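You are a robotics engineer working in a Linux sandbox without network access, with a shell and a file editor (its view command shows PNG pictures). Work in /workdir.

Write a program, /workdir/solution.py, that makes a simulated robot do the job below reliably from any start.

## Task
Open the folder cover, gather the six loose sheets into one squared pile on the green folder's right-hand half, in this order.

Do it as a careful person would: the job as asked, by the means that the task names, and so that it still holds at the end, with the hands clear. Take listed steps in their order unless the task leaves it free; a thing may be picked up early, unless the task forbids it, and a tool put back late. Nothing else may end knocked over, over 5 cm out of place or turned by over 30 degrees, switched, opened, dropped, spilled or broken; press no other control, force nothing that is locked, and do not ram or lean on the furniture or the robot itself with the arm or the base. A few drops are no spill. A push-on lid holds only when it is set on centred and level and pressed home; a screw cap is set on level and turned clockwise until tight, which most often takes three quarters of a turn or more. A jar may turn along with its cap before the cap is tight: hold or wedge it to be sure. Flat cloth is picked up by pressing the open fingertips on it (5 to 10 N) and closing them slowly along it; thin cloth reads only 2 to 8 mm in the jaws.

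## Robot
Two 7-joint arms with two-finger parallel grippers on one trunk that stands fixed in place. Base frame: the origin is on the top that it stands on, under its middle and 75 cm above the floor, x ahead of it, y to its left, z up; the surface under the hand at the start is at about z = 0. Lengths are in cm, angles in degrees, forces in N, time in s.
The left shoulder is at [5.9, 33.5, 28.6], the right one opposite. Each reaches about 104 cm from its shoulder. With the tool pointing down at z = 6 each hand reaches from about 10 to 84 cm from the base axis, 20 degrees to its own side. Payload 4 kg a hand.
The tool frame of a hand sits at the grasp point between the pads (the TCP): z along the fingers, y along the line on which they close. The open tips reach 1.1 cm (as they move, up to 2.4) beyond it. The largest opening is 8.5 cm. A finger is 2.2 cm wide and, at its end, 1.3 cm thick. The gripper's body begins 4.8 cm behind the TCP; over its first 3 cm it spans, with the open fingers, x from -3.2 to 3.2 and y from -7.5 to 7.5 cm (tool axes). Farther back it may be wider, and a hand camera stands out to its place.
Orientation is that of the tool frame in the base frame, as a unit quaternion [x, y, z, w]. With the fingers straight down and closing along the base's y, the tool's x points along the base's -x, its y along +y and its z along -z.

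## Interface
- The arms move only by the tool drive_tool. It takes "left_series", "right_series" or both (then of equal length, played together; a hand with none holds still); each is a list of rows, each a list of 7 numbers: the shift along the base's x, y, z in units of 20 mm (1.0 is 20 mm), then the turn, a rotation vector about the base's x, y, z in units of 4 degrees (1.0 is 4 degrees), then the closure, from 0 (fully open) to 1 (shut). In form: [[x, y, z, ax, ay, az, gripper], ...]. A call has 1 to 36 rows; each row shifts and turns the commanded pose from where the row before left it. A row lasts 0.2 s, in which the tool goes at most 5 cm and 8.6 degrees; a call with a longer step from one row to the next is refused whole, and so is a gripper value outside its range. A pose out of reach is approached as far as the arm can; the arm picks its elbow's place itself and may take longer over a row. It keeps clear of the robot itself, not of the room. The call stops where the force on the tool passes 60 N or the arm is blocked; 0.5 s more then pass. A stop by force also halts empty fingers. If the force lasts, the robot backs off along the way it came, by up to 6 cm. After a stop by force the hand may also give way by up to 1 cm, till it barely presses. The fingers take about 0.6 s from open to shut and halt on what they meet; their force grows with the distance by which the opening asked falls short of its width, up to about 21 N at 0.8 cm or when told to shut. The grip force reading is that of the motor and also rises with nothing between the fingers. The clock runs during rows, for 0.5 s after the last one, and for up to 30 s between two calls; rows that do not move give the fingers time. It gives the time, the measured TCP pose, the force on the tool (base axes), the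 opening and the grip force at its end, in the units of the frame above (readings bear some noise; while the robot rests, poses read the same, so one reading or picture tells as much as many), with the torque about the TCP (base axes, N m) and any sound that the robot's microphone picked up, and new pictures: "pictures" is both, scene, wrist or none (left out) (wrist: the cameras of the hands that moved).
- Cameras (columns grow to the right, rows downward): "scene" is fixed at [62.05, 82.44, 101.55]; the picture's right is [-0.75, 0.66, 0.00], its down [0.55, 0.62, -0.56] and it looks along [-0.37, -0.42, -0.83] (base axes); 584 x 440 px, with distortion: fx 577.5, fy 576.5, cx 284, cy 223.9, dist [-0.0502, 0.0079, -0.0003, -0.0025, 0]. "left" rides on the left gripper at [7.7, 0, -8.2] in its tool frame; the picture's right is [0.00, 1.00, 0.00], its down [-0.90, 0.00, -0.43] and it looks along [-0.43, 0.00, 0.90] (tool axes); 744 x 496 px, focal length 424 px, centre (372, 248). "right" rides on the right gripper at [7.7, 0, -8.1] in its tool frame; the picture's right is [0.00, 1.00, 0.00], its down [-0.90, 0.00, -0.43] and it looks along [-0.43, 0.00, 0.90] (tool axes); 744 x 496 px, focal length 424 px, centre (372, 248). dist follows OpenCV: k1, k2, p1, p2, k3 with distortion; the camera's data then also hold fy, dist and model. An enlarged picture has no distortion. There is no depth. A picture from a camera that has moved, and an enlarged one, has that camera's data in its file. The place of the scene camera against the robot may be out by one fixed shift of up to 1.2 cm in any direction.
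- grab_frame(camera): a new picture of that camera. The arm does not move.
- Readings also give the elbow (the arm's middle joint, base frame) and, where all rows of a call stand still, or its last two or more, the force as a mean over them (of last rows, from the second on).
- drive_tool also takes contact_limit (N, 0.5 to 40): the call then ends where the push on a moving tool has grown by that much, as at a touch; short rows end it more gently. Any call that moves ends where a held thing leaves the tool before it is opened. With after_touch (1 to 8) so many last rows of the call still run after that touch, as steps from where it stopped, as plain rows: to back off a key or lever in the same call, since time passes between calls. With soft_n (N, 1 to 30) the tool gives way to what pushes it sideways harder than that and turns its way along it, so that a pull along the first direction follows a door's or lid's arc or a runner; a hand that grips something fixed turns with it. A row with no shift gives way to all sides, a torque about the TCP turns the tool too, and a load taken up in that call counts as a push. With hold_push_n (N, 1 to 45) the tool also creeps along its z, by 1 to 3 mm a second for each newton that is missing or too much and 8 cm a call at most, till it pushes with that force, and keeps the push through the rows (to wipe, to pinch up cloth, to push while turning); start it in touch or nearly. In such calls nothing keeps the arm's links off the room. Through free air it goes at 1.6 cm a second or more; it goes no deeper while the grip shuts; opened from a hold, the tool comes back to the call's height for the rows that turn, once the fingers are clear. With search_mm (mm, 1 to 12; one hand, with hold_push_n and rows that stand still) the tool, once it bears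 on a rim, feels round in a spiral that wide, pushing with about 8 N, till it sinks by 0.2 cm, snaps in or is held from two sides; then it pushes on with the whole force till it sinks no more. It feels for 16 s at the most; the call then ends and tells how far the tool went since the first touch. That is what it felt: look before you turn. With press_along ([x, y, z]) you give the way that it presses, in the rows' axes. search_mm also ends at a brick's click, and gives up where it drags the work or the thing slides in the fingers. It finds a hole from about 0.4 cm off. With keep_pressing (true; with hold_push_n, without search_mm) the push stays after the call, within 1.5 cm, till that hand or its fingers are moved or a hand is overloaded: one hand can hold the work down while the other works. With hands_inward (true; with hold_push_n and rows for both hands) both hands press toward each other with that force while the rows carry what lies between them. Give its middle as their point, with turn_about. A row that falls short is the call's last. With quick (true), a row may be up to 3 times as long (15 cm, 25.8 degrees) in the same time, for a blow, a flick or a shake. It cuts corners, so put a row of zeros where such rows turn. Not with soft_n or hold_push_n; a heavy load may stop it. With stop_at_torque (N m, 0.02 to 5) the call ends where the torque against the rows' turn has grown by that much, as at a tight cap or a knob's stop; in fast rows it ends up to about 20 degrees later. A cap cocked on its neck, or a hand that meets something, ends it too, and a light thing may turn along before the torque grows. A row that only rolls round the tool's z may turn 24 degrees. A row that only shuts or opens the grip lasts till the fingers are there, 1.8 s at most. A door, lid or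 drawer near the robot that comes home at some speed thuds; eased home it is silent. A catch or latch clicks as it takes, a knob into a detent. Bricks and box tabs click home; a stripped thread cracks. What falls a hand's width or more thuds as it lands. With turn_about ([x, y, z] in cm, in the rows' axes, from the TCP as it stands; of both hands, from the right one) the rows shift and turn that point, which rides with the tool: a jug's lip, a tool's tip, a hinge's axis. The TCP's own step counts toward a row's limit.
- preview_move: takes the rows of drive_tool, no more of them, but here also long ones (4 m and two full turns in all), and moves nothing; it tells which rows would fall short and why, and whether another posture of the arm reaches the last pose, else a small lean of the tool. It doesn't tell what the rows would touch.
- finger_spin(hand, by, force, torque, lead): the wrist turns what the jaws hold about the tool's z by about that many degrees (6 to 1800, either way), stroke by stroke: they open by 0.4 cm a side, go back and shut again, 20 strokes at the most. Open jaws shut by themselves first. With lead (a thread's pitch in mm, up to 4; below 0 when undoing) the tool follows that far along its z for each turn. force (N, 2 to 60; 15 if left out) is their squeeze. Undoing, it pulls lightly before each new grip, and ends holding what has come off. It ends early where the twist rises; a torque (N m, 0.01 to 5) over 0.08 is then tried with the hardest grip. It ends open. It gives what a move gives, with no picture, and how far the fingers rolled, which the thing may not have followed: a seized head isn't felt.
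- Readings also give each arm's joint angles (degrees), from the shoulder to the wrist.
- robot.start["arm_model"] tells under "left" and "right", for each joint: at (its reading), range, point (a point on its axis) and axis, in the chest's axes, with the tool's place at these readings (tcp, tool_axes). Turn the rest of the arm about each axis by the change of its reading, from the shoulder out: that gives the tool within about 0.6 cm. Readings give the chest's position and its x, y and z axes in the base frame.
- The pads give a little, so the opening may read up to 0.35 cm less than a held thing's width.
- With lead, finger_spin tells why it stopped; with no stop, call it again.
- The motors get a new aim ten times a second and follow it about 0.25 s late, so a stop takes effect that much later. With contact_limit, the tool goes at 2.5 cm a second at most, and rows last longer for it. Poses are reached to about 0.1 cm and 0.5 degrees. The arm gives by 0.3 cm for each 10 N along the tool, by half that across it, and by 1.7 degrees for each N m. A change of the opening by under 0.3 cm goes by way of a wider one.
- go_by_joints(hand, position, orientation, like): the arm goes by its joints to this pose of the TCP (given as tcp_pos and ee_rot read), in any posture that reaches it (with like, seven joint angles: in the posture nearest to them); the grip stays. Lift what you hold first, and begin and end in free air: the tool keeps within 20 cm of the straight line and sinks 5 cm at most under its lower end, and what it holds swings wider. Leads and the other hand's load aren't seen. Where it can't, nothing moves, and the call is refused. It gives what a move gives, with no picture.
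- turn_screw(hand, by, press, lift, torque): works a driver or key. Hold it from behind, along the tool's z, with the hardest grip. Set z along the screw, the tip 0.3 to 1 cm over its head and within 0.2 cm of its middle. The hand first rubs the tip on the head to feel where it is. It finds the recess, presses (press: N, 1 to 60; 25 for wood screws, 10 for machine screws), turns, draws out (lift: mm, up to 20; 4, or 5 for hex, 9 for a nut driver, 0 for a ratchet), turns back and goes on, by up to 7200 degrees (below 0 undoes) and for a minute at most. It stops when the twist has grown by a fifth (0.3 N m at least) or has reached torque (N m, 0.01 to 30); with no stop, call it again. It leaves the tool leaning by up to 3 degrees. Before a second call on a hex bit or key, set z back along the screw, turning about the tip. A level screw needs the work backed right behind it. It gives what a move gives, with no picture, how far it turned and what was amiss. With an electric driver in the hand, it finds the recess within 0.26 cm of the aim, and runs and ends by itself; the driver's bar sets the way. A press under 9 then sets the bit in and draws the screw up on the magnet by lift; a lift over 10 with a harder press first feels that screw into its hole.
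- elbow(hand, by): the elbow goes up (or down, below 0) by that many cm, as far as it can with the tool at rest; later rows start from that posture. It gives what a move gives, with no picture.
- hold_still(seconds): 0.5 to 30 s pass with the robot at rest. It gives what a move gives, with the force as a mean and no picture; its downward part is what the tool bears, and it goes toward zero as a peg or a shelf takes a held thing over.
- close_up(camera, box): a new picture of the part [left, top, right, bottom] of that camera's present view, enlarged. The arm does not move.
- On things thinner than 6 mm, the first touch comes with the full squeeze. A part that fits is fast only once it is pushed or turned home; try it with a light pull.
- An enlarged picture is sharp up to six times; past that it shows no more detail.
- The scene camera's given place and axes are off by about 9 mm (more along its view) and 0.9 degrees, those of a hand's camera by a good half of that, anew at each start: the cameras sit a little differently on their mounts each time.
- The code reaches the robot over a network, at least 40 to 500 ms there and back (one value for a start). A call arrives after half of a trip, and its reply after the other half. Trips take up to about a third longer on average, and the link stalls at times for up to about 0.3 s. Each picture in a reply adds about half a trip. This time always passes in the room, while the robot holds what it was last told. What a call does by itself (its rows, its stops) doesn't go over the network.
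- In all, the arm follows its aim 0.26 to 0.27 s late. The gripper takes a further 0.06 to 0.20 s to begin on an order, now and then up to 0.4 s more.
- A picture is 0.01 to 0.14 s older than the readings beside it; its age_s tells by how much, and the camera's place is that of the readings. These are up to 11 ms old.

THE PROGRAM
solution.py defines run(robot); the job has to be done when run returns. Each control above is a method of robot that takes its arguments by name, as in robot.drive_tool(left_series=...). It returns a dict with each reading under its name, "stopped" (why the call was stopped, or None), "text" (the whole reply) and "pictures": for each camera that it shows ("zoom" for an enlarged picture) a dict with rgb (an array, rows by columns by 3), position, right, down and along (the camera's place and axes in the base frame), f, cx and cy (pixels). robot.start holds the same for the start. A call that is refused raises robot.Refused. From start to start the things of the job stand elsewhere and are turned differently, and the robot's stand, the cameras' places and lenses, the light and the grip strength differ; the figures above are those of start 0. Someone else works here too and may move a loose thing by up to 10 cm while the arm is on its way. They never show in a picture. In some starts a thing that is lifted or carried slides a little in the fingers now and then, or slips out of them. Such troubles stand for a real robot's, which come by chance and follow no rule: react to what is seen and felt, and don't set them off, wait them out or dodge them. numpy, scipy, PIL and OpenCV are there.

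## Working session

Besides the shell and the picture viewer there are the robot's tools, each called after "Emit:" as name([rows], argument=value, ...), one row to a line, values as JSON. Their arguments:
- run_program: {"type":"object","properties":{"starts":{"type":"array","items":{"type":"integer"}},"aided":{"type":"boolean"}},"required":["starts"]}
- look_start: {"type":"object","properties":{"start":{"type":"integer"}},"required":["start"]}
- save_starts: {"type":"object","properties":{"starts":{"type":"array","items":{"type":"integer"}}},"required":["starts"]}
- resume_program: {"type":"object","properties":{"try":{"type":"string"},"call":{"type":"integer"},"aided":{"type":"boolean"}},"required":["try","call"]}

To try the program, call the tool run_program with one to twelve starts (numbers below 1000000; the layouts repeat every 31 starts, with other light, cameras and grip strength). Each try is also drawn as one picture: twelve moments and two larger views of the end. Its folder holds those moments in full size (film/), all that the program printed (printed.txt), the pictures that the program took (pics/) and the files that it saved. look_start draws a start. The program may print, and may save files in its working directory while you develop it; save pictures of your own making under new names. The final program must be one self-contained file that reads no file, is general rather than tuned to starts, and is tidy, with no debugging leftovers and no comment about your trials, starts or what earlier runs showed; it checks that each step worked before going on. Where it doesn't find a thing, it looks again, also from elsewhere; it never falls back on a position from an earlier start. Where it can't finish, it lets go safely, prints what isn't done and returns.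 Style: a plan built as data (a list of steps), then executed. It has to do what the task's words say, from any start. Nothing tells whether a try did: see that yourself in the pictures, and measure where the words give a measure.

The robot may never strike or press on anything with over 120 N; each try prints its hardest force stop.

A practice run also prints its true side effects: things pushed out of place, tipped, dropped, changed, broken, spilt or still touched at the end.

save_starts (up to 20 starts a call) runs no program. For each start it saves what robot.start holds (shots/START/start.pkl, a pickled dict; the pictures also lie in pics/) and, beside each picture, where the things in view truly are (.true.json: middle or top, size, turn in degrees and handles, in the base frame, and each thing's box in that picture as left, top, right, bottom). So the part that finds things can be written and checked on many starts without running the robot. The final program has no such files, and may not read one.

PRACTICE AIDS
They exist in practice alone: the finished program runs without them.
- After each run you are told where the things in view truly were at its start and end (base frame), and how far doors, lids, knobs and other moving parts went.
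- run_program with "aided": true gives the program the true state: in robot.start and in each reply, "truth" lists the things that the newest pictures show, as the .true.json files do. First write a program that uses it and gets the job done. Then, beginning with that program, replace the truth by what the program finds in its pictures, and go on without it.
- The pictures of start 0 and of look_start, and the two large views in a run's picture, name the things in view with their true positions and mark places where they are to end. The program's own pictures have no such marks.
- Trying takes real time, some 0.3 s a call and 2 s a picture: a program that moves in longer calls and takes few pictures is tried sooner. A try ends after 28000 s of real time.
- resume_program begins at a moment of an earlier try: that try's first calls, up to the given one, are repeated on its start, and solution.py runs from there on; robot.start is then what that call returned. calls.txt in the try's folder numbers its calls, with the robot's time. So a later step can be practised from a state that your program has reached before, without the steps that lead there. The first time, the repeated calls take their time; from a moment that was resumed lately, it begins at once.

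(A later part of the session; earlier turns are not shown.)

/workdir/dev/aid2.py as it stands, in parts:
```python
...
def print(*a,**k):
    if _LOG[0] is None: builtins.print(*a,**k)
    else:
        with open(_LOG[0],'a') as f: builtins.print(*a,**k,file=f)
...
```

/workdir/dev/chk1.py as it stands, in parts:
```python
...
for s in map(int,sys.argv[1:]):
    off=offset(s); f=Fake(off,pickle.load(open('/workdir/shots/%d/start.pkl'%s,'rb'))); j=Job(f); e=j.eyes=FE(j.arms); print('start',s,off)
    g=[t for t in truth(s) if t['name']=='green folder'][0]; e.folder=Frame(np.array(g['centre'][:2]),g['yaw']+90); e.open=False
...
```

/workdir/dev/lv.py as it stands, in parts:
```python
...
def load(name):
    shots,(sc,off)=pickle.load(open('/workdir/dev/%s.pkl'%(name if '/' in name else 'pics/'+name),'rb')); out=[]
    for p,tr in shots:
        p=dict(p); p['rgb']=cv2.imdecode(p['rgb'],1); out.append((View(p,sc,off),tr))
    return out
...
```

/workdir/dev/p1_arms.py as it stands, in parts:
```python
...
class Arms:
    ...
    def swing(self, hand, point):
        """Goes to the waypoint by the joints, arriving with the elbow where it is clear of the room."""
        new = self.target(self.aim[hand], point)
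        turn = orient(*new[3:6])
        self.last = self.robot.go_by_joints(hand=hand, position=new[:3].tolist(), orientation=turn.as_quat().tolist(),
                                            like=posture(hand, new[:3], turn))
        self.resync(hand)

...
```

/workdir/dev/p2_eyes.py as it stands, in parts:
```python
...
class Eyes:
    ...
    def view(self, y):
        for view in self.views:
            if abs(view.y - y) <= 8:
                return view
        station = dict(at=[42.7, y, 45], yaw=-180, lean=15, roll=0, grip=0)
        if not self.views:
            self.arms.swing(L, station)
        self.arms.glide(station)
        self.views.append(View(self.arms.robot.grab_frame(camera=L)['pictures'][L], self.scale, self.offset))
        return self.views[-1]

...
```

Emit:
run_program(starts=[11,21,28,3], aided=true)

```text
start 11: the program ran to its end; ended at 14 s after 3 calls; force stops 0; side effects: none; picture: runs/034_start11/film.png
truly, at the start (base frame, cm): folder cover middle [28.9, 66.1, 0.4], turned to -0.3 degrees (shut 0.0, open 180.0); sheet of paper middle [47.8, 36.5, 0.0]; sheet of paper middle [51.6, 21.7, 0.0]; sheet of paper middle [52.9, 0.3, 0.0]; sheet of paper middle [53.2, 10.4, 0.1]; sheet of paper middle [43.0, 28.5, 0.1]; sheet of paper middle [42.9, 7.8, 0.1]; green folder middle [28.6, 66.6, 0.3], turned 127.0 degrees; right monitor screen middle [47.0, -19.8, 25.2], turned to 1.6 degrees (shut 0.0, open 12.0); right monitor height slide middle [48.0, -24.6, 26.2], slid to 4.67 (shut 0.0, open 10.0); right monitor dimmer key middle [29.7, -16.9, 11.8], slid to -0.0 (shut 0.0, open 0.2); right monitor brighter key middle [27.5, -16.8, 11.7], slid to -0.0 (shut 0.0, open 0.2)
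truly, at the end (base frame, cm): folder cover middle [28.9, 66.1, 0.4], turned to -0.3 degrees (shut 0.0, open 180.0); sheet of paper middle [47.8, 36.5, 0.0]; sheet of paper middle [51.6, 21.7, 0.0]; sheet of paper middle [52.9, 0.3, 0.0]; sheet of paper middle [53.2, 10.4, 0.1]; sheet of paper middle [43.0, 28.5, 0.1]; sheet of paper middle [42.9, 7.8, 0.1]; green folder middle [28.6, 66.6, 0.3], turned 127.0 degrees; right mouse cord middle [42.0, -21.4, 1.3]; right monitor screen middle [47.0, -19.8, 25.2], turned to 1.6 degrees (shut 0.0, open 12.0); right monitor height slide middle [48.0, -24.6, 26.2], slid to 4.67 (shut 0.0, open 10.0); right monitor middle [48.2, -21.9, 17.3], turned 177.0 degrees; paper clip middle [50.3, -16.2, 1.2], turned 177.0 degrees
truly, parts that move: folder cover turns from 0 (shut) to 180 (open) degrees: -0.3 at the start, -0.3 to -0.3 on the way, -0.3 at the end; right monitor screen turns from 0 (shut) to 12 (open) degrees: 1.6 at the start, 1.6 to 1.6 on the way, 1.6 at the end; right monitor height slide slides from 0 (shut) to 100 (open) mm: 46.7 at the start, 46.7 to 46.7 on the way, 46.7 at the end; right monitor dimmer key slides from 0 (shut) to 2 (open) mm: -0 at the start, -0 to -0 on the way, -0 at the end; right monitor brighter key slides from 0 (shut) to 2 (open) mm: -0 at the start, -0 to -0 on the way, -0 at the end
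log 2

start 21: the program crashed; ended at 17 s after 6 calls; force stops 0; side effects: none; picture: runs/034_start21/film.png
truly, at the start (base frame, cm): folder cover middle [36.7, 66.6, 0.4], turned to -0.3 degrees (shut 0.0, open 180.0); sheet of paper middle [47.8, 36.5, 0.0]; sheet of paper middle [51.6, 21.7, 0.0]; sheet of paper middle [52.9, 0.3, 0.0]; sheet of paper middle [53.2, 10.4, 0.1]; sheet of paper middle [43.0, 28.5, 0.1]; sheet of paper middle [42.9, 7.8, 0.1]; green folder middle [37.3, 66.6, 0.3], turned 3.0 degrees; right monitor screen middle [47.0, -19.8, 25.2], turned to 1.6 degrees (shut 0.0, open 12.0); right monitor middle [48.2, -21.9, 17.3], turned 177.0 degrees; computer tower middle [79.6, -5.0, 17.0], turned -92.0 degrees; paper clip middle [50.3, -16.2, 1.2], turned 177.0 degrees; right mouse right button middle [54.4, -21.3, 3.3], slid to -0.0 (shut 0.0, open 0.1); right mouse wheel middle [53.8, -22.9, 3.0], turned to 0.0 degrees (shut 0.0, open 360.0); right mouse cord middle [42.0, -21.4, 1.3]
truly, at the end (base frame, cm): folder cover middle [36.7, 66.6, 0.4], turned to -0.3 degrees (shut 0.0, open 180.0); sheet of paper middle [47.8, 36.5, 0.0]; sheet of paper middle [51.6, 21.7, 0.0]; sheet of paper middle [52.9, 0.3, 0.0]; sheet of paper middle [53.2, 10.4, 0.1]; sheet of paper middle [43.0, 28.5, 0.1]; sheet of paper middle [42.9, 7.8, 0.1]; green folder middle [37.3, 66.6, 0.3], turned 3.0 degrees
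truly, parts that move: folder cover turns from 0 (shut) to 180 (open) degrees: -0.3 at the start, -0.3 to -0.3 on the way, -0.3 at the end; right monitor screen turns from 0 (shut) to 12 (open) degrees: 1.6 at the start, 1.6 to 1.6 on the way, 1.6 at the end; right mouse right button slides from 0 (shut) to 1 (open) mm: -0 at the start, -0 to -0 on the way, -0 at the end; right mouse wheel turns from 0 (shut) to 360 (open) degrees: 0 at the start, 0 to 0 on the way, 0 at the end
log 0
Traceback (most recent call last):
  File "solution.py", line 20, in run
    a.swing(L,dict(at=[52,30,45],yaw=0,lean=55,roll=0)); robot.grab_frame(camera=L)
    ~~~~~~~^^^^^^^^^^^^^^^^^^^^^^^^^^^^^^^^^^^^^^^^^^^^
  File "p1_arms", line 219, in swing
Refused: it found no way there; nothing moved

start 28: the program ran to its end; ended at 12 s after 3 calls; force stops 0; side effects: none; picture: runs/034_start28/film.png
truly, at the start (base frame, cm): folder cover middle [31.1, 37.6, 0.4], turned to -0.3 degrees (shut 0.0, open 180.0); sheet of paper middle [37.8, 11.5, 0.0]; sheet of paper middle [41.6, -3.3, 0.0]; sheet of paper middle [42.9, -24.7, 0.0]; sheet of paper middle [43.2, -14.6, 0.1]; sheet of paper middle [33.0, 3.5, 0.1]; sheet of paper middle [32.9, -17.2, 0.1]; green folder middle [31.1, 38.2, 0.3], turned 96.0 degrees; left monitor screen middle [58.5, 45.4, 25.3], turned to 0.0 degrees (shut 0.0, open 12.0); left monitor tilt joint middle [61.5, 45.6, 26.2], turned to 1.7 degrees (shut -5.0, open 22.0); left monitor height slide middle [64.2, 46.1, 26.3], slid to 4.82 (shut 0.0, open 10.0); left monitor power key middle [57.6, 22.7, 12.5], slid to -0.0 (shut 0.0, open 0.2); left monitor brighter key middle [57.4, 25.3, 12.5], slid to -0.0 (shut 0.0, open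 0.2); left monitor dimmer key middle [57.3, 27.5, 12.5], slid to -0.0 (shut 0.0, open 0.2); left monitor middle [62.3, 46.0, 17.3], turned -87.0 degrees; sym key middle [65.1, 6.6, 4.1], slid to -0.0 (shut 0.0, open 0.3)
truly, at the end (base frame, cm): folder cover middle [31.1, 37.6, 0.4], turned to -0.3 degrees (shut 0.0, open 180.0); sheet of paper middle [37.8, 11.5, 0.0]; sheet of paper middle [41.6, -3.3, 0.0]; sheet of paper middle [42.9, -24.7, 0.0]; sheet of paper middle [43.2, -14.6, 0.1]; sheet of paper middle [33.0, 3.5, 0.1]; sheet of paper middle [32.9, -17.2, 0.1]; green folder middle [31.1, 38.2, 0.3], turned 96.0 degrees; left monitor screen middle [58.5, 45.4, 25.3], turned to 0.0 degrees (shut 0.0, open 12.0); left monitor tilt joint middle [61.5, 45.6, 26.2], turned to 1.7 degrees (shut -5.0, open 22.0); left monitor height slide middle [64.2, 46.1, 26.3], slid to 4.82 (shut 0.0, open 10.0); left monitor dimmer key middle [57.3, 27.5, 12.5], slid to -0.0 (shut 0.0, open 0.2); left monitor middle [62.3, 46.0, 17.3], turned -87.0 degrees; left monitor brighter key middle [57.4, 25.3, 12.5], slid to -0.0 (shut 0.0, open 0.2); left monitor power key middle [57.6, 22.7, 12.5], slid to -0.0 (shut 0.0, open 0.2)
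truly, parts that move: folder cover turns from 0 (shut) to 180 (open) degrees: -0.3 at the start, -0.3 to -0.3 on the way, -0.3 at the end; left monitor screen turns from 0 (shut) to 12 (open) degrees: 0 at the start, 0 to 0 on the way, 0 at the end; left monitor tilt joint turns from -5 (shut) to 22 (open) degrees: 1.7 at the start, 1.7 to 1.7 on the way, 1.7 at the end; left monitor height slide slides from 0 (shut) to 100 (open) mm: 48.2 at the start, 48.2 to 48.2 on the way, 48.2 at the end; left monitor power key slides from 0 (shut) to 2 (open) mm: -0 at the start, -0 to -0 on the way, -0 at the end; left monitor brighter key slides from 0 (shut) to 2 (open) mm: -0 at the start, -0 to -0 on the way, -0 at the end; left monitor dimmer key slides from 0 (shut) to 2 (open) mm: -0 at the start, -0 to -0 on the way, -0 at the end; sym key slides from 0 (shut) to 3 (open) mm: -0 at the start, -0 to -0 on the way, -0 at the end
log 1

start 3: the program ran to its end; ended at 14 s after 3 calls; force stops 0; side effects: none; picture: runs/034_start3/film.png
truly, at the start (base frame, cm): folder cover middle [29.8, 63.0, 0.4], turned to -0.3 degrees (shut 0.0, open 180.0); sheet of paper middle [47.8, 36.5, 0.0]; sheet of paper middle [51.6, 21.7, 0.0]; sheet of paper middle [52.9, 0.3, 0.0]; sheet of paper middle [53.2, 10.4, 0.1]; sheet of paper middle [43.0, 28.5, 0.1]; sheet of paper middle [42.9, 7.8, 0.1]; green folder middle [29.3, 63.3, 0.3], turned 155.0 degrees; right monitor screen middle [47.0, -19.8, 25.2], turned to 1.6 degrees (shut 0.0, open 12.0); right monitor dimmer key middle [29.7, -16.9, 11.8], slid to -0.0 (shut 0.0, open 0.2); right monitor brighter key middle [27.5, -16.8, 11.7], slid to -0.0 (shut 0.0, open 0.2); right monitor power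 key middle [24.9, -16.7, 11.6], slid to -0.0 (shut 0.0, open 0.2); right monitor middle [48.2, -21.9, 17.3], turned 177.0 degrees; paper clip middle [50.3, -16.2, 1.2], turned 177.0 degrees; right mouse cord middle [42.0, -21.4, 1.3]; right mouse right button middle [54.4, -21.3, 3.3], slid to -0.0 (shut 0.0, open 0.1)
truly, at the end (base frame, cm): folder cover middle [29.8, 63.0, 0.4], turned to -0.3 degrees (shut 0.0, open 180.0); sheet of paper middle [47.8, 36.5, 0.0]; sheet of paper middle [51.6, 21.7, 0.0]; sheet of paper middle [52.9, 0.3, 0.0]; sheet of paper middle [53.2, 10.4, 0.1]; sheet of paper middle [43.0, 28.5, 0.1]; sheet of paper middle [42.9, 7.8, 0.1]; green folder middle [29.3, 63.3, 0.3], turned 155.0 degrees; right monitor power key middle [24.9, -16.7, 11.6], slid to -0.0 (shut 0.0, open 0.2); right monitor brighter key middle [27.5, -16.8, 11.7], slid to -0.0 (shut 0.0, open 0.2); right monitor dimmer key middle [29.7, -16.9, 11.8], slid to -0.0 (shut 0.0, open 0.2); right mouse cord middle [42.0, -21.4, 1.3]; right monitor screen middle [47.0, -19.8, 25.2], turned to 1.6 degrees (shut 0.0, open 12.0); right monitor middle [48.2, -21.9, 17.3], turned 177.0 degrees; mouse cord plug middle [47.8, -23.9, 1.5], turned -4.0 degrees
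truly, parts that move: folder cover turns from 0 (shut) to 180 (open) degrees: -0.3 at the start, -0.3 to -0.3 on the way, -0.3 at the end; right monitor screen turns from 0 (shut) to 12 (open) degrees: 1.6 at the start, 1.6 to 1.6 on the way, 1.6 at the end; right monitor dimmer key slides from 0 (shut) to 2 (open) mm: -0 at the start, -0 to -0 on the way, -0 at the end; right monitor brighter key slides from 0 (shut) to 2 (open) mm: -0 at the start, -0 to -0 on the way, -0 at the end; right monitor power key slides from 0 (shut) to 2 (open) mm: -0 at the start, -0 to -0 on the way, -0 at the end; right mouse right button slides from 0 (shut) to 1 (open) mm: -0 at the start, -0 to -0 on the way, -0 at the end
log 3
```

```bash
cd /workdir && cat dev/log0.txt dev/log1.txt dev/log2.txt dev/log3.txt | cut -c1-700; for d in runs/034*; do ls $d/pics/*left.png | tail -1; done
```

```text
{'at': [42.43, 33.09, 0.29, 47.55, -0.17, 99.33, 137.78], 'range': [[-175.0, 175.0], [-126.0, 126.0], [-175.0, 175.0], [2.0, 145.0], [-175.0, 175.0], [-117.0, 117.0], [-175.0, 175.0]], 'point': [[6.0, -33.0, -12.83], [6.36, -33.4, 0.0], [15.27, -26.12, 17.63], [23.32, -17.9, 35.25], [38.12, -3.61, 38.64], [45.85, 3.43, 40.36], [45.84, 3.45, 23.62]], 'axis': [[0.0, 0.0, 1.0], [-0.6747, 0.7381, 0.0], [-0.4029, -0.3684, -0.8378], [-0.6716, 0.7409, -0.0028], [-0.7308, -0.663, -0.1626], [-0.6719, 0.7406, 0.0001], [-0.0003, -0.0004, 1.0]], 'slides': [False, False, False, False, False, False, False], 'tcp': [45.85, 3.45, 9.41], 'tool_axes': [[-1.0, 0.0002, -0.0003], [0.0002, 1.0, 0.0004], [0.0003, 
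start t1.2 [ 42.  33.   0.  48.  -0.  99. 138.] [23.14, -18.02, 63.84] [45.81  3.41 37.97]
flip t8.4 [ -97.  -24. -121.   72.  -20.   94.   17.] [6.47, -15.46, 66.68] [33.93  0.02 37.94]
park t13.5 [ -89.  -15. -157.  116.   -7.   50.  -64.] [4.15, -22.17, 69.23] [14.08 -0.01 18.04]
ent t17.0 [ -86.  -52. -156.   85.  -26.   48.  -61.] [1.87, 0.41, 53.89] [12.93 20.97  2.06]
start t1.1 [ 79.  31.  52.  66. 156. -94. -33.] [10.8, -11.65, 64.65] [37.14  5.77 35.37]
   EXC flip it found no way there; nothing moved
flip t1.1 [ 79.  31.  52.  66. 156. -94. -33.] [10.8, -11.65, 64.65] [37.14  5.77 35.37]
park t12.2 [ -89.  -15. -157.  116.   -8.   50.  -64.] [4.02, -21.99, 69.32] [14.08 -0.01 17.98]
start t1.2 [ 51.  31.   2.  32.  -1. 117. 130.] [19.89, -16.39, 64.79] [37.39  5.31 48.18]
flip t8.9 [ -97.  -24. -121.   73.  -20.   94.   17.] [6.69, -15.54, 66.71] [33.99 -0.09 38.06]
park t14.1 [ -88.  -15. -156.  116.   -8.   50.  -64.] [4.04, -21.9, 69.08] [13.98  0.09 18.06]
start t1.1 [ 48.  21.   2.  73.  -1.  87. 134.] [16.33, -22.1, 67.81] [37.64  0.74 35.11]
flip t8.5 [ -97.  -24. -122.   73.  -20.   94.   16.] [6.39, -15.39, 67.13] [34.1  -0.06 38.01]
park t13.5 [ -88.  -15. -156.  116.   -8.   50.  -64.] [3.53, -21.59, 68.79] [13.95  0.05 18.03]
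runs/034_start11/pics/000_left.png
runs/034_start21/pics/000_left.png
runs/034_start28/pics/000_left.png
runs/034_start3/pics/000_left.png
```

```bash
cd /workdir && ls runs/034_start21/film | tail -2; python - <<'EOF'
import cv2,glob
ims=[cv2.imread(f) for f in (sorted(glob.glob('runs/034_start21/film/*'))[-1],sorted(glob.glob('runs/034_start28/film/*'))[-1])]
import numpy as np
cv2.imwrite('dev/v.png',np.clip(np.hstack([cv2.resize(i,(640,480)) for i in ims])*1.5,0,255).astype('uint8'))
EOF
```

```text
10_17s.png
11_17s.png
```

View /workdir/dev/v.png

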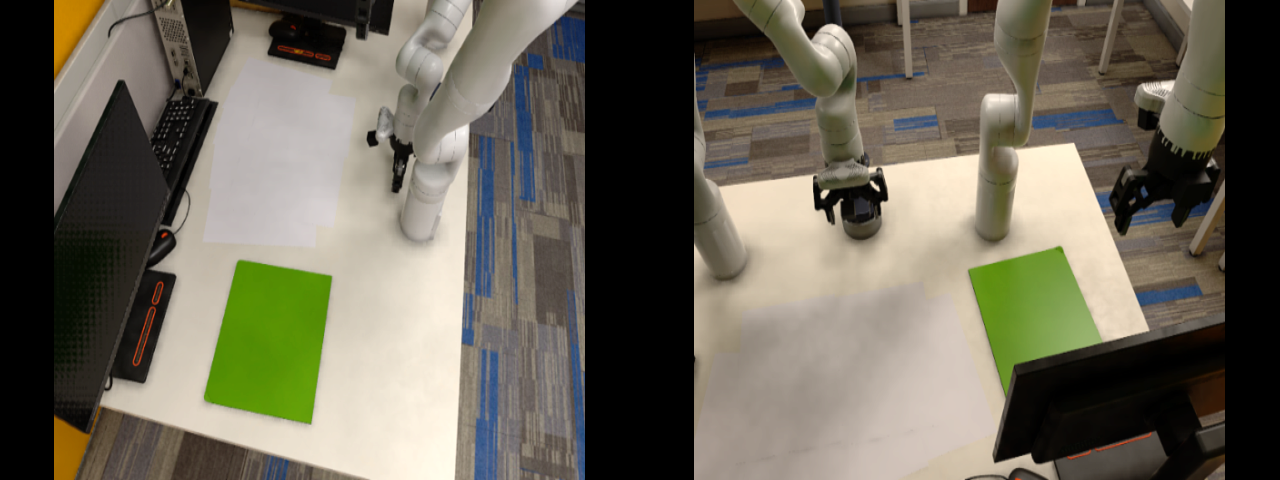

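```bash
cd /workdir && python - <<'EOF'
import pickle,numpy as np,cv2
res=[]
for s in range(31):
    p=pickle.load(open('shots/%d/start.pkl'%s,'rb'))['pictures']['scene']; h,w=p['rgb'].shape[:2]
    def pr(z):
        d=np.array([0,0,z])-p['position']; k=p['f']/(d@p['along']); return int(p['cx']+k*(d@p['right'])),int(p['cy']+k*(d@p['down']))
    zs=[z for z in range(0,100,2) if 0<=pr(z)[0]<w and 0<=pr(z)[1]<h]
    im=np.clip(p['rgb']*1.5,0,255).astype('uint8').copy()
    for z in range(0,100,10): u,v=pr(z); cv2.putText(im,'-%d'%z,(u+12,v+4),0,.4,(255,255,0),1); cv2.circle(im,(u,v),1,(255,0,0),-1)
    res.append((max(zs,default=-1),s,im))
res.sort(key=lambda r:-r[0]); print([r[:2] for r in res[:10]])
cv2.imwrite('dev/v.png',np.hstack([cv2.resize(r[2],(584,440)) for r in res[:3]])[...,::-1])
EOF
```

```text
[(78, 25), (66, 13), (60, 11), (58, 14), (56, 6), (54, 16), (54, 18), (54, 27), (52, 24), (52, 29)]
```

View /workdir/dev/v.png

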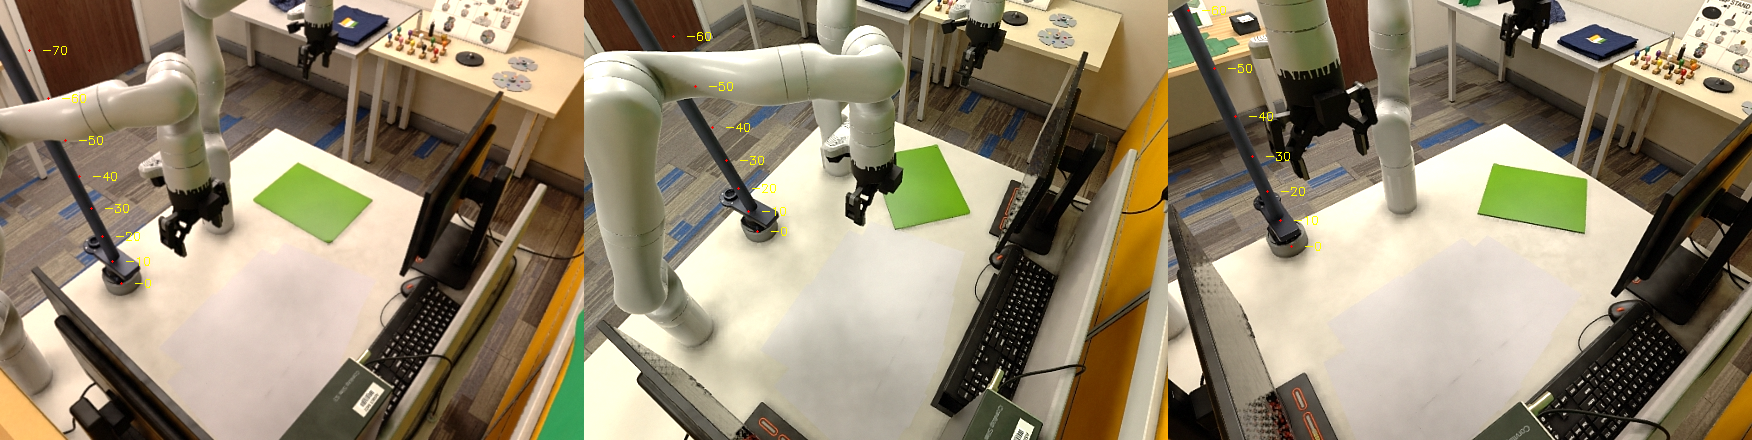

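```bash
cd /workdir && wc -l dev/p*.py && cat dev/p1_arms.py
```

```text
  231 dev/p1_arms.py
  192 dev/p2_eyes.py
  426 dev/p3_job.py
  849 total
"""Opens the folder and brings the loose sheets onto its right-hand half as one squared pile.

Paper creases in the jaws, so all is done by sliding. The sheets are pushed aside to make room, the
cover is opened with two hands, the sheets are squared between the hands, the folder is slipped under
the pile, and the pile is slid home. After each step the left hand's camera looks down on the desk.
Lengths are in cm, angles in degrees, forces in N.
"""
import re
from collections import namedtuple
from itertools import dropwhile, zip_longest

import cv2
import numpy as np
from scipy.optimize import least_squares
from scipy.spatial.transform import Rotation as Rot

L, R = 'left', 'right'
SIDES = ((L, 1), (R, -1))
SHOULDER = {L: np.array([6.0, 33.0, 28.6]), R: np.array([6.0, -33.0, 28.6])}
UPPER_ARM, FOREARM, HAND = 42.1, 31.4, 31.0
FINGER = 1.1                        # half of a finger's width
HOVER = 9.0
SHEET = np.array([14.85, 10.5])     # half sizes of an A4 sheet
FOLDER = np.array([15.4, 12.25])    # half sizes of the shut folder: along the spine, across it


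class Trouble(Exception):
    """A move or a look did not go as planned."""


# ---------------------------------------------------------------- geometry

def unit(angle):
    return np.array([np.cos(np.radians(angle)), np.sin(np.radians(angle))])


def heading(vector):
    return float(np.degrees(np.arctan2(vector[1], vector[0])))


def wrap(angle, period=360):
    return (angle + period / 2) % period - period / 2


def length(vector):
    return float(np.linalg.norm(vector))


class Frame(namedtuple('Frame', 'centre yaw')):
    """A place on the desk. The x of a sheet or the folder runs along its long side;
    the folder's y points from its free edge to its spine."""

    @property
    def axes(self):
        return np.array([unit(self.yaw), unit(self.yaw + 90)])

    def at(self, x, y):
        return self.centre + np.array([x, y]) @ self.axes

    def local(self, points):
        return (points - self.centre) @ self.axes.T


def orient(yaw, lean=0.0, roll=0.0):
    """Fingers down, closing across unit(yaw); the hand's camera stands out towards -unit(yaw)."""
    return Rot.from_euler('ZYX', [yaw, 180 + lean, roll], degrees=True)


def gap(grip):
    return float(np.interp(grip, [0, .25, .5, .75, 1], [8.53, 6.51, 4.39, 2.24, 0.0]))


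def tip(grip):
    """How far the fingertips reach beyond the TCP."""
    return float(np.interp(grip, [0, .25, .5, .75, 1], [1.05, 1.78, 2.22, 2.42, 2.42]))


def toe(point, outward, tilt, grip, side, **more):
    """The waypoint that tilts the hand outward and puts the inner tip edge of its lower finger at this point."""
    yaw = outward - 90 * side
    offset = orient(yaw, 0, tilt * side).apply([0, side * gap(grip) / 2, tip(grip)])
    return dict(at=np.asarray(point, float) - offset, yaw=yaw, lean=0, roll=tilt * side, grip=grip, **more)


def posture(hand, place, turn):
    """Joint angles for a pose. The right upper arm points across to the left, away
    from what stands beside its shoulder; the left elbow is uppermost."""
    mirror = np.diag([1, 1 if hand == R else -1, 1])
    tool = Rot.from_matrix(mirror @ turn.as_matrix() @ mirror)
    wrist = mirror @ (place - SHOULDER[hand]) - tool.apply([0, 0, HAND])
    span = length(wrist)
    axis = wrist / span
    side = np.cross([0, 0, 1], axis) / length(axis[:2])
    along = min((span ** 2 + UPPER_ARM ** 2 - FOREARM ** 2) / (2 * span), UPPER_ARM)
    elbows = [axis * along + np.sqrt(UPPER_ARM ** 2 - along ** 2) * (unit(swing) @ [np.cross(axis, side), side])
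              for swing in (range(81) if hand == R else [0])]
    elbow = min(elbows, key=lambda e: abs(heading(e) - 83))

    def pointing(vector):
        return [heading(vector), heading([vector[2], length(vector[:2])])]

    first = pointing(elbow)
    if elbow[:2] @ wrist[:2] < 0 and hand == L:
        first = [first[0] + 180, -first[1]]
    upper = Rot.from_euler('ZY', first, degrees=True)
    second = pointing(upper.inv().apply(wrist - elbow))
    third = ((upper * Rot.from_euler('ZY', second, degrees=True)).inv() * tool).as_euler('ZYZ', degrees=True)
    return [float(wrap(q)) for q in (*first, -second[0], second[1], -third[0], third[1], 180 - third[2])]


def overreach(spots):
    """How far these places lie beyond those that the right hand gets to with its upper arm pointing left."""
    out = spots - SHOULDER[R][:2]
    return np.maximum(out @ unit(-7) - 28, np.linalg.norm(out, axis=1) - 70).clip(0)


# ---------------------------------------------------------------- the arms

class Arms:
    """Turns waypoints into rows. A waypoint is a dict with any of: at (place), by (shift), z, yaw,
    lean, roll, grip, and rows (the least number of rows to spend on it)."""

    FIELDS = dict(z=2, yaw=3, lean=4, roll=5, grip=6)

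    def __init__(self, robot):
        self.robot = robot
        self.last = robot.hold_still(seconds=0.5)
        self.aim = {hand: np.zeros(7) for hand in (L, R)}
        self.resync(L, R)

    def place(self, hand):
        return np.array(self.last[hand + '_tcp_pos'], float)

    def turn(self, hand):
        return Rot.from_quat(self.last[hand + '_ee_rot'])

    def force(self, hand):
        return np.array(self.last[hand + '_contact_force'], float)

    def resync(self, *hands):
        for hand in hands:
            yaw, lean, roll = (self.turn(hand) * orient(0).inv()).as_euler('ZYX', degrees=True)
            self.aim[hand][:6] = [*self.place(hand), yaw, lean, -roll]

    def target(self, now, point):
        new = now.copy()
        at, by = point.get('at', ()), point.get('by', ())
        new[:len(at)] = at
        new[:len(by)] += by
        for name, index in self.FIELDS.items():
            new[index] = point.get(name, new[index])
        new[3] = now[3] + wrap(new[3] - now[3])
        return new

    def poses(self, ways):
        """One pose for each row and hand, such that the hands pass their waypoints together."""
        poses = {hand: [self.aim[hand]] for hand in ways}
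        for points in zip_longest(*ways.values(), fillvalue={}):
            goals = {hand: self.target(poses[hand][-1], point) for hand, point in zip(ways, points)}
            steps = [goals[hand] - poses[hand][-1] for hand in ways]
            count = max([point.get('rows', 1) for point in points]
                        + [max(length(step[:3]) / 4, length(step[3:6]) / 8) for step in steps])
            for hand in ways:
                poses[hand] += list(np.linspace(poses[hand][-1], goals[hand], int(np.ceil(count)) + 1)[1:])
        return {hand: np.array(way) for hand, way in poses.items()}

    @staticmethod
    def rows(poses):
        spins = [(orient(*b[3:6]) * orient(*a[3:6]).inv()).as_rotvec(degrees=True) for a, b in zip(poses, poses[1:])]
        return np.c_[np.diff(poses[:, :3], axis=0) / 2, np.array(spins) / 4, poses[1:, 6].clip(0, 1)].tolist()

    def move(self, ways, **options):
        """Plays each hand's list of waypoints."""
        poses, push = self.poses(ways), options.get('hold_push_n')
        for _ in range(20):
            self.last = self.robot.drive_tool(
                **{hand + '_series': self.rows(way[:37]) for hand, way in poses.items()}, **options)
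            stopped = self.last['stopped'] or ''
            brushed = re.search(r'row (\d+).*held thing left', stopped)
            short = [float(cm) for cm in re.findall(r'short by ([\d.]+) cm', self.last['text'])]
            for hand, way in poses.items():
                rest = way[min(int(brushed[1]) if brushed else 36, len(way) - 1):]
                self.aim[hand] = rest[0].copy()
                if stopped or short:
                    self.resync(hand)
                elif push:
                    self.aim[hand][2] = self.place(hand)[2] - 0.03 * push
                if push:
                    rest[:, 2] += self.aim[hand][2] - rest[0, 2]
                if brushed:     # paper that slips off a finger ends the call: take up the way again
                    rest = np.vstack([np.linspace(self.aim[hand], rest[0], 3), rest[1:]])
                poses[hand] = np.vstack([self.aim[hand], rest[1:]])
            if stopped and not brushed:
                raise Trouble(stopped)
            if max(short, default=0) > 1.5:
                raise Trouble('a place is out of reach')
            if all(len(way) == 1 for way in poses.values()):
                return
        raise Trouble('a move keeps being stopped')

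    def slide(self, force, ways):
        """Plays the waypoints while the hands bear down with this force."""
        self.move(ways, hold_push_n=force, press_along=[0, 0, -1])

    def hold(self, hand, force):
        """The hand keeps bearing down while the other one works."""
        self.move({hand: [dict(rows=2)]}, hold_push_n=force, keep_pressing=True)

    def rise(self):
        self.resync(L, R)
        low = {hand: [dict(z=HOVER)] for hand in (L, R) if self.aim[hand][2] < HOVER - 0.5}
        if low:
            self.move(low)

    def swing(self, hand, point):
        """Goes to the waypoint by the joints, arriving with the elbow where it is clear of the room."""
        new = self.target(self.aim[hand], point)
        turn = orient(*new[3:6])
        self.last = self.robot.go_by_joints(hand=hand, position=new[:3].tolist(), orientation=turn.as_quat().tolist(),
                                            like=posture(hand, new[:3], turn))
        self.resync(hand)

    def glide(self, point):
        """Takes the left hand to the waypoint in a line, turning it the way round that its last joint allows."""
        now = self.aim[L]
        new = self.target(now, point)
        slack = [heading(pose[:2] - SHOULDER[L][:2]) - 180 for pose in (now, new)]
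        wound = slack[0] - self.last['left_joint angles'][6]
        new[3] = now[3] + slack[1] + wrap(new[3] - slack[1]) - wound - wrap(now[3] - wound)
        self.move({L: [dict(at=pose[:3], yaw=pose[3], lean=pose[4], roll=pose[5], grip=pose[6])
                       for pose in np.linspace(now, new, 4)[1:]]})
```

```bash
cd /workdir && cat dev/p2_eyes.py
```

```text
# ---------------------------------------------------------------- seeing

UNKNOWN, DESK, PAPER, GREEN = range(4)
CELL, ORIGIN, CELLS = 0.125, np.array([0.0, -50.0]), (600, 1280)


def grown(mask, size):
    return cv2.dilate(mask.astype(np.uint8), cv2.getStructuringElement(cv2.MORPH_ELLIPSE, (int(size) | 1,) * 2)) > 0


def shrunk(mask, size):
    return ~grown(~mask, size)


def opened(mask, size):
    return grown(shrunk(mask, size), size)


def linked(mask, seeds):
    """The pieces of the mask that hold a seed."""
    pieces = cv2.connectedComponents(mask.astype(np.uint8))[1]
    return np.isin(pieces, np.unique(pieces[mask & seeds]))


def largest(mask):
    pieces = cv2.connectedComponents(mask.astype(np.uint8))[1]
    return pieces == np.bincount(pieces[mask]).argmax()


def blurred(image, sigma):
    return cv2.GaussianBlur(image.astype(np.float32), (0, 0), sigma)


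def places(mask):
    return np.argwhere(mask) * CELL + ORIGIN


def patch(frame, xs, ys, step):
    """A grid of places between these limits of the frame's x and y."""
    return frame.centre + np.dstack(np.meshgrid(np.arange(*xs, step), np.arange(*ys, step), indexing='ij')) @ frame.axes


def classify(colour):
    """Labels the pixels of a white-balanced picture. White paper is a little bluer than the desk."""
    red, green, blue = np.log(colour).transpose(2, 0, 1)
    lit, greenness = green > -0.8, green - (red + blue) / 2
    greenish = (greenness > 0.2) & (green > red + 0.05)
    plain = lit & ~greenish
    inner = shrunk(plain, 5)
    smooth = opened(inner & (blurred(abs(green - blurred(green, 3)), 4) < 0.02), 13)
    if not smooth.any():
        return np.full(lit.shape, UNKNOWN, np.uint8)
    blueness = blurred((blue - (red + green) / 2) * inner, 2) / (blurred(inner, 2) + 1e-6)
    tints = blueness[smooth]
    paper = blueness > np.median(tints[tints < np.percentile(tints, 15) + 0.04]) + 0.038
    folder = linked(lit & greenish, shrunk(lit & (greenness > 0.45), 5))
    plain &= grown(smooth, 31)
    plain &= largest(grown(plain | folder, 7))
    return np.select([folder, plain & paper, plain], [GREEN, PAPER, DESK], UNKNOWN).astype(np.uint8)


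def fit_outline(points, half, give):
    """Lays a rectangle of this half size, give or take, on edge points, passing over those that
    belong to something else. Gives its frame and its half size as seen."""
    centre, _, angle = cv2.minAreaRect(points.astype(np.float32))
    limits = np.array([np.inf, np.inf, np.inf, give, give])

    def misfit(p):
        return np.r_[(abs(Frame(p[:2], p[2]).local(points)) - half - p[3:]).max(axis=1), p[3:]]

    fits = []
    for yaw in (angle, angle + 90):
        p = np.array([*centre, yaw, 0, 0])
        for spread in (1.5, 0.5, 0.2):
            fit = least_squares(misfit, p, loss='cauchy', f_scale=spread, x_scale=[1, 1, 4, 1, 1], bounds=(-limits, limits))
            p = fit.x
        fits.append(fit)
    p = min(fits, key=lambda fit: fit.cost).x
    return Frame(p[:2], wrap(p[2], 180)), half + p[3:]


class View:
    """One picture from above, and what it shows on a grid over the desk."""

    def __init__(self, picture, scale, offset):
        self.picture, self.scale, self.offset = picture, scale, offset.copy()
        self.y = picture['position'][1]
        colour = blurred(picture['rgb'], 0.7) + 2
        self.colour = colour / np.median(colour[colour[..., 1] >= np.percentile(colour[..., 1], 70)], axis=0)
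        self.labels = classify(self.colour)
        grid = np.indices(CELLS).transpose(1, 2, 0) * CELL + ORIGIN
        chart = self.sample(self.labels, grid)
        paper = opened((chart == PAPER) & (grid[..., 0] > 11.5), 7)
        self.paper = linked(paper, shrunk(paper, 2 / CELL))
        self.green = chart == GREEN
        self.desk = opened(chart == DESK, 5)

    def sample(self, image, spots, method=cv2.INTER_NEAREST):
        """The image's values at a grid of places on the desk."""
        camera = self.picture
        rays = np.dstack([spots - self.offset, np.full(spots.shape[:2], 0.3)]) - camera['position']
        zoom = camera['f'] * self.scale / np.maximum(rays @ camera['along'], 1)
        columns, rows = camera['cx'] + zoom * (rays @ camera['right']), camera['cy'] + zoom * (rays @ camera['down'])
        return cv2.remap(image, columns.astype(np.float32), rows.astype(np.float32), method)

    def share(self, label, frame, xs, ys):
        return (self.sample(self.labels, patch(frame, xs, ys, 0.1)) == label).mean()

    def sharpness(self, corner):
        """The green area that rounding would take off this corner (a frame that points into the folder)."""
        greenness = self.colour[..., 1] - (self.colour[..., 0] + self.colour[..., 2]) / 2
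        values = self.sample(greenness, patch(corner, (-1.5, 3.5), (-1.5, 3.5), 0.04), cv2.INTER_CUBIC)
        green = values > np.median(values[50:, 50:]) / 2
        return (green & ~opened(green, 41))[:60, :60].sum() * 0.04 ** 2

    def folder(self):
        """The frame of the folder's lower half, whether the cover is open, and the folder's size as seen
        over its true size. A shut folder has sharp corners at its spine and round ones at its free edge."""
        edge = places(self.green & ~shrunk(self.green, 3) & grown(self.desk, 5))
        if len(edge) < 100:
            raise Trouble('the outline of the folder is not to be seen')
        if max(cv2.minAreaRect(edge.astype(np.float32))[1]) > 2.8 * FOLDER[0]:
            whole, _ = fit_outline(edge, FOLDER * [1, 2], 0.15)
            return Frame(whole.at(0, -FOLDER[1]), whole.yaw), True, 1.0
        frame, half = fit_outline(edge, FOLDER, 0.6)
        vote = sum(y * np.clip(self.sharpness(Frame(frame.at(*half * (x, y)), frame.yaw + turn)) - 0.07, -0.05, 0.05)
                   for x, y, turn in ((-1, -1, 0), (1, -1, 90), (1, 1, 180), (-1, 1, 270)))
        return Frame(frame.centre, wrap(frame.yaw + 180 * (vote < 0))), False, half.sum() / FOLDER.sum()

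    def pile(self):
        """The frame of the paper, taken as one pile, and how far any of it sticks out of a sheet's outline."""
        edge = places(self.paper & ~shrunk(self.paper, 3))
        frame, _ = fit_outline(edge[::2], SHEET, 0.6)
        return frame, abs(np.percentile(abs(frame.local(edge)), 99, axis=0) - SHEET).max()


class Eyes:
    """Finds the sheets and the folder, each from straight above, with the left hand's camera."""

    def __init__(self, arms):
        self.arms = arms
        self.scale, self.offset = 1.0, np.zeros(2)      # corrections for the way the camera sits
        self.expected = dict(paper=5.0, green=45.0)     # the y at which to look first
        self.views = []

    def view(self, y):
        for view in self.views:
            if abs(view.y - y) <= 8:
                return view
        station = dict(at=[42.7, y, 45], yaw=-180, lean=15, roll=0, grip=0)
        if not self.views:
            self.arms.swing(L, station)
        self.arms.glide(station)
        self.views.append(View(self.arms.robot.grab_frame(camera=L)['pictures'][L], self.scale, self.offset))
        return self.views[-1]

    def find(self, kind):
        """A view from over this kind of thing; it is sought where it was last, then elsewhere."""
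        for y in (self.expected[kind], 20, 60):
            for _ in range(3):
                view = self.view(y)
                ys = places(getattr(view, kind))[:, 1]
                if len(ys) * CELL ** 2 < 100:
                    break
                y = np.clip(min((ys.min() + ys.max()) / 2, ys.min() + 20 if kind == 'green' else np.inf), 3, 66)
                if abs(view.y - y) <= 8:
                    self.expected[kind] = y
                    return view
        raise Trouble('no %s is to be seen' % dict(paper='sheet', green='folder')[kind])

    def look(self):
        self.views = []
        size = self.measure()
        self.scale *= size ** 0.7

    def correct(self, error):
        self.offset -= error
        self.views = [View(view.picture, view.scale, self.offset) for view in self.views]
        self.measure()

    def measure(self):
        order = sorted(self.expected, key=lambda kind: abs(self.expected[kind] - self.arms.place(L)[1]))
        found = {kind: self.find(kind) for kind in order}
        self.over_paper = found['paper']
        self.paper = places(self.over_paper.paper)
        self.pile, self.overhang = self.over_paper.pile()
        near = abs(found['green'].y - self.over_paper.y) < 20 and self.over_paper.green.sum() > 0.8 * found['green'].green.sum()
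        self.folder, self.open, size = (self.over_paper if near else found['green']).folder()
        self.desk_end = np.percentile(places(found['green'].desk)[:, 1], 99.5)
        return size
```

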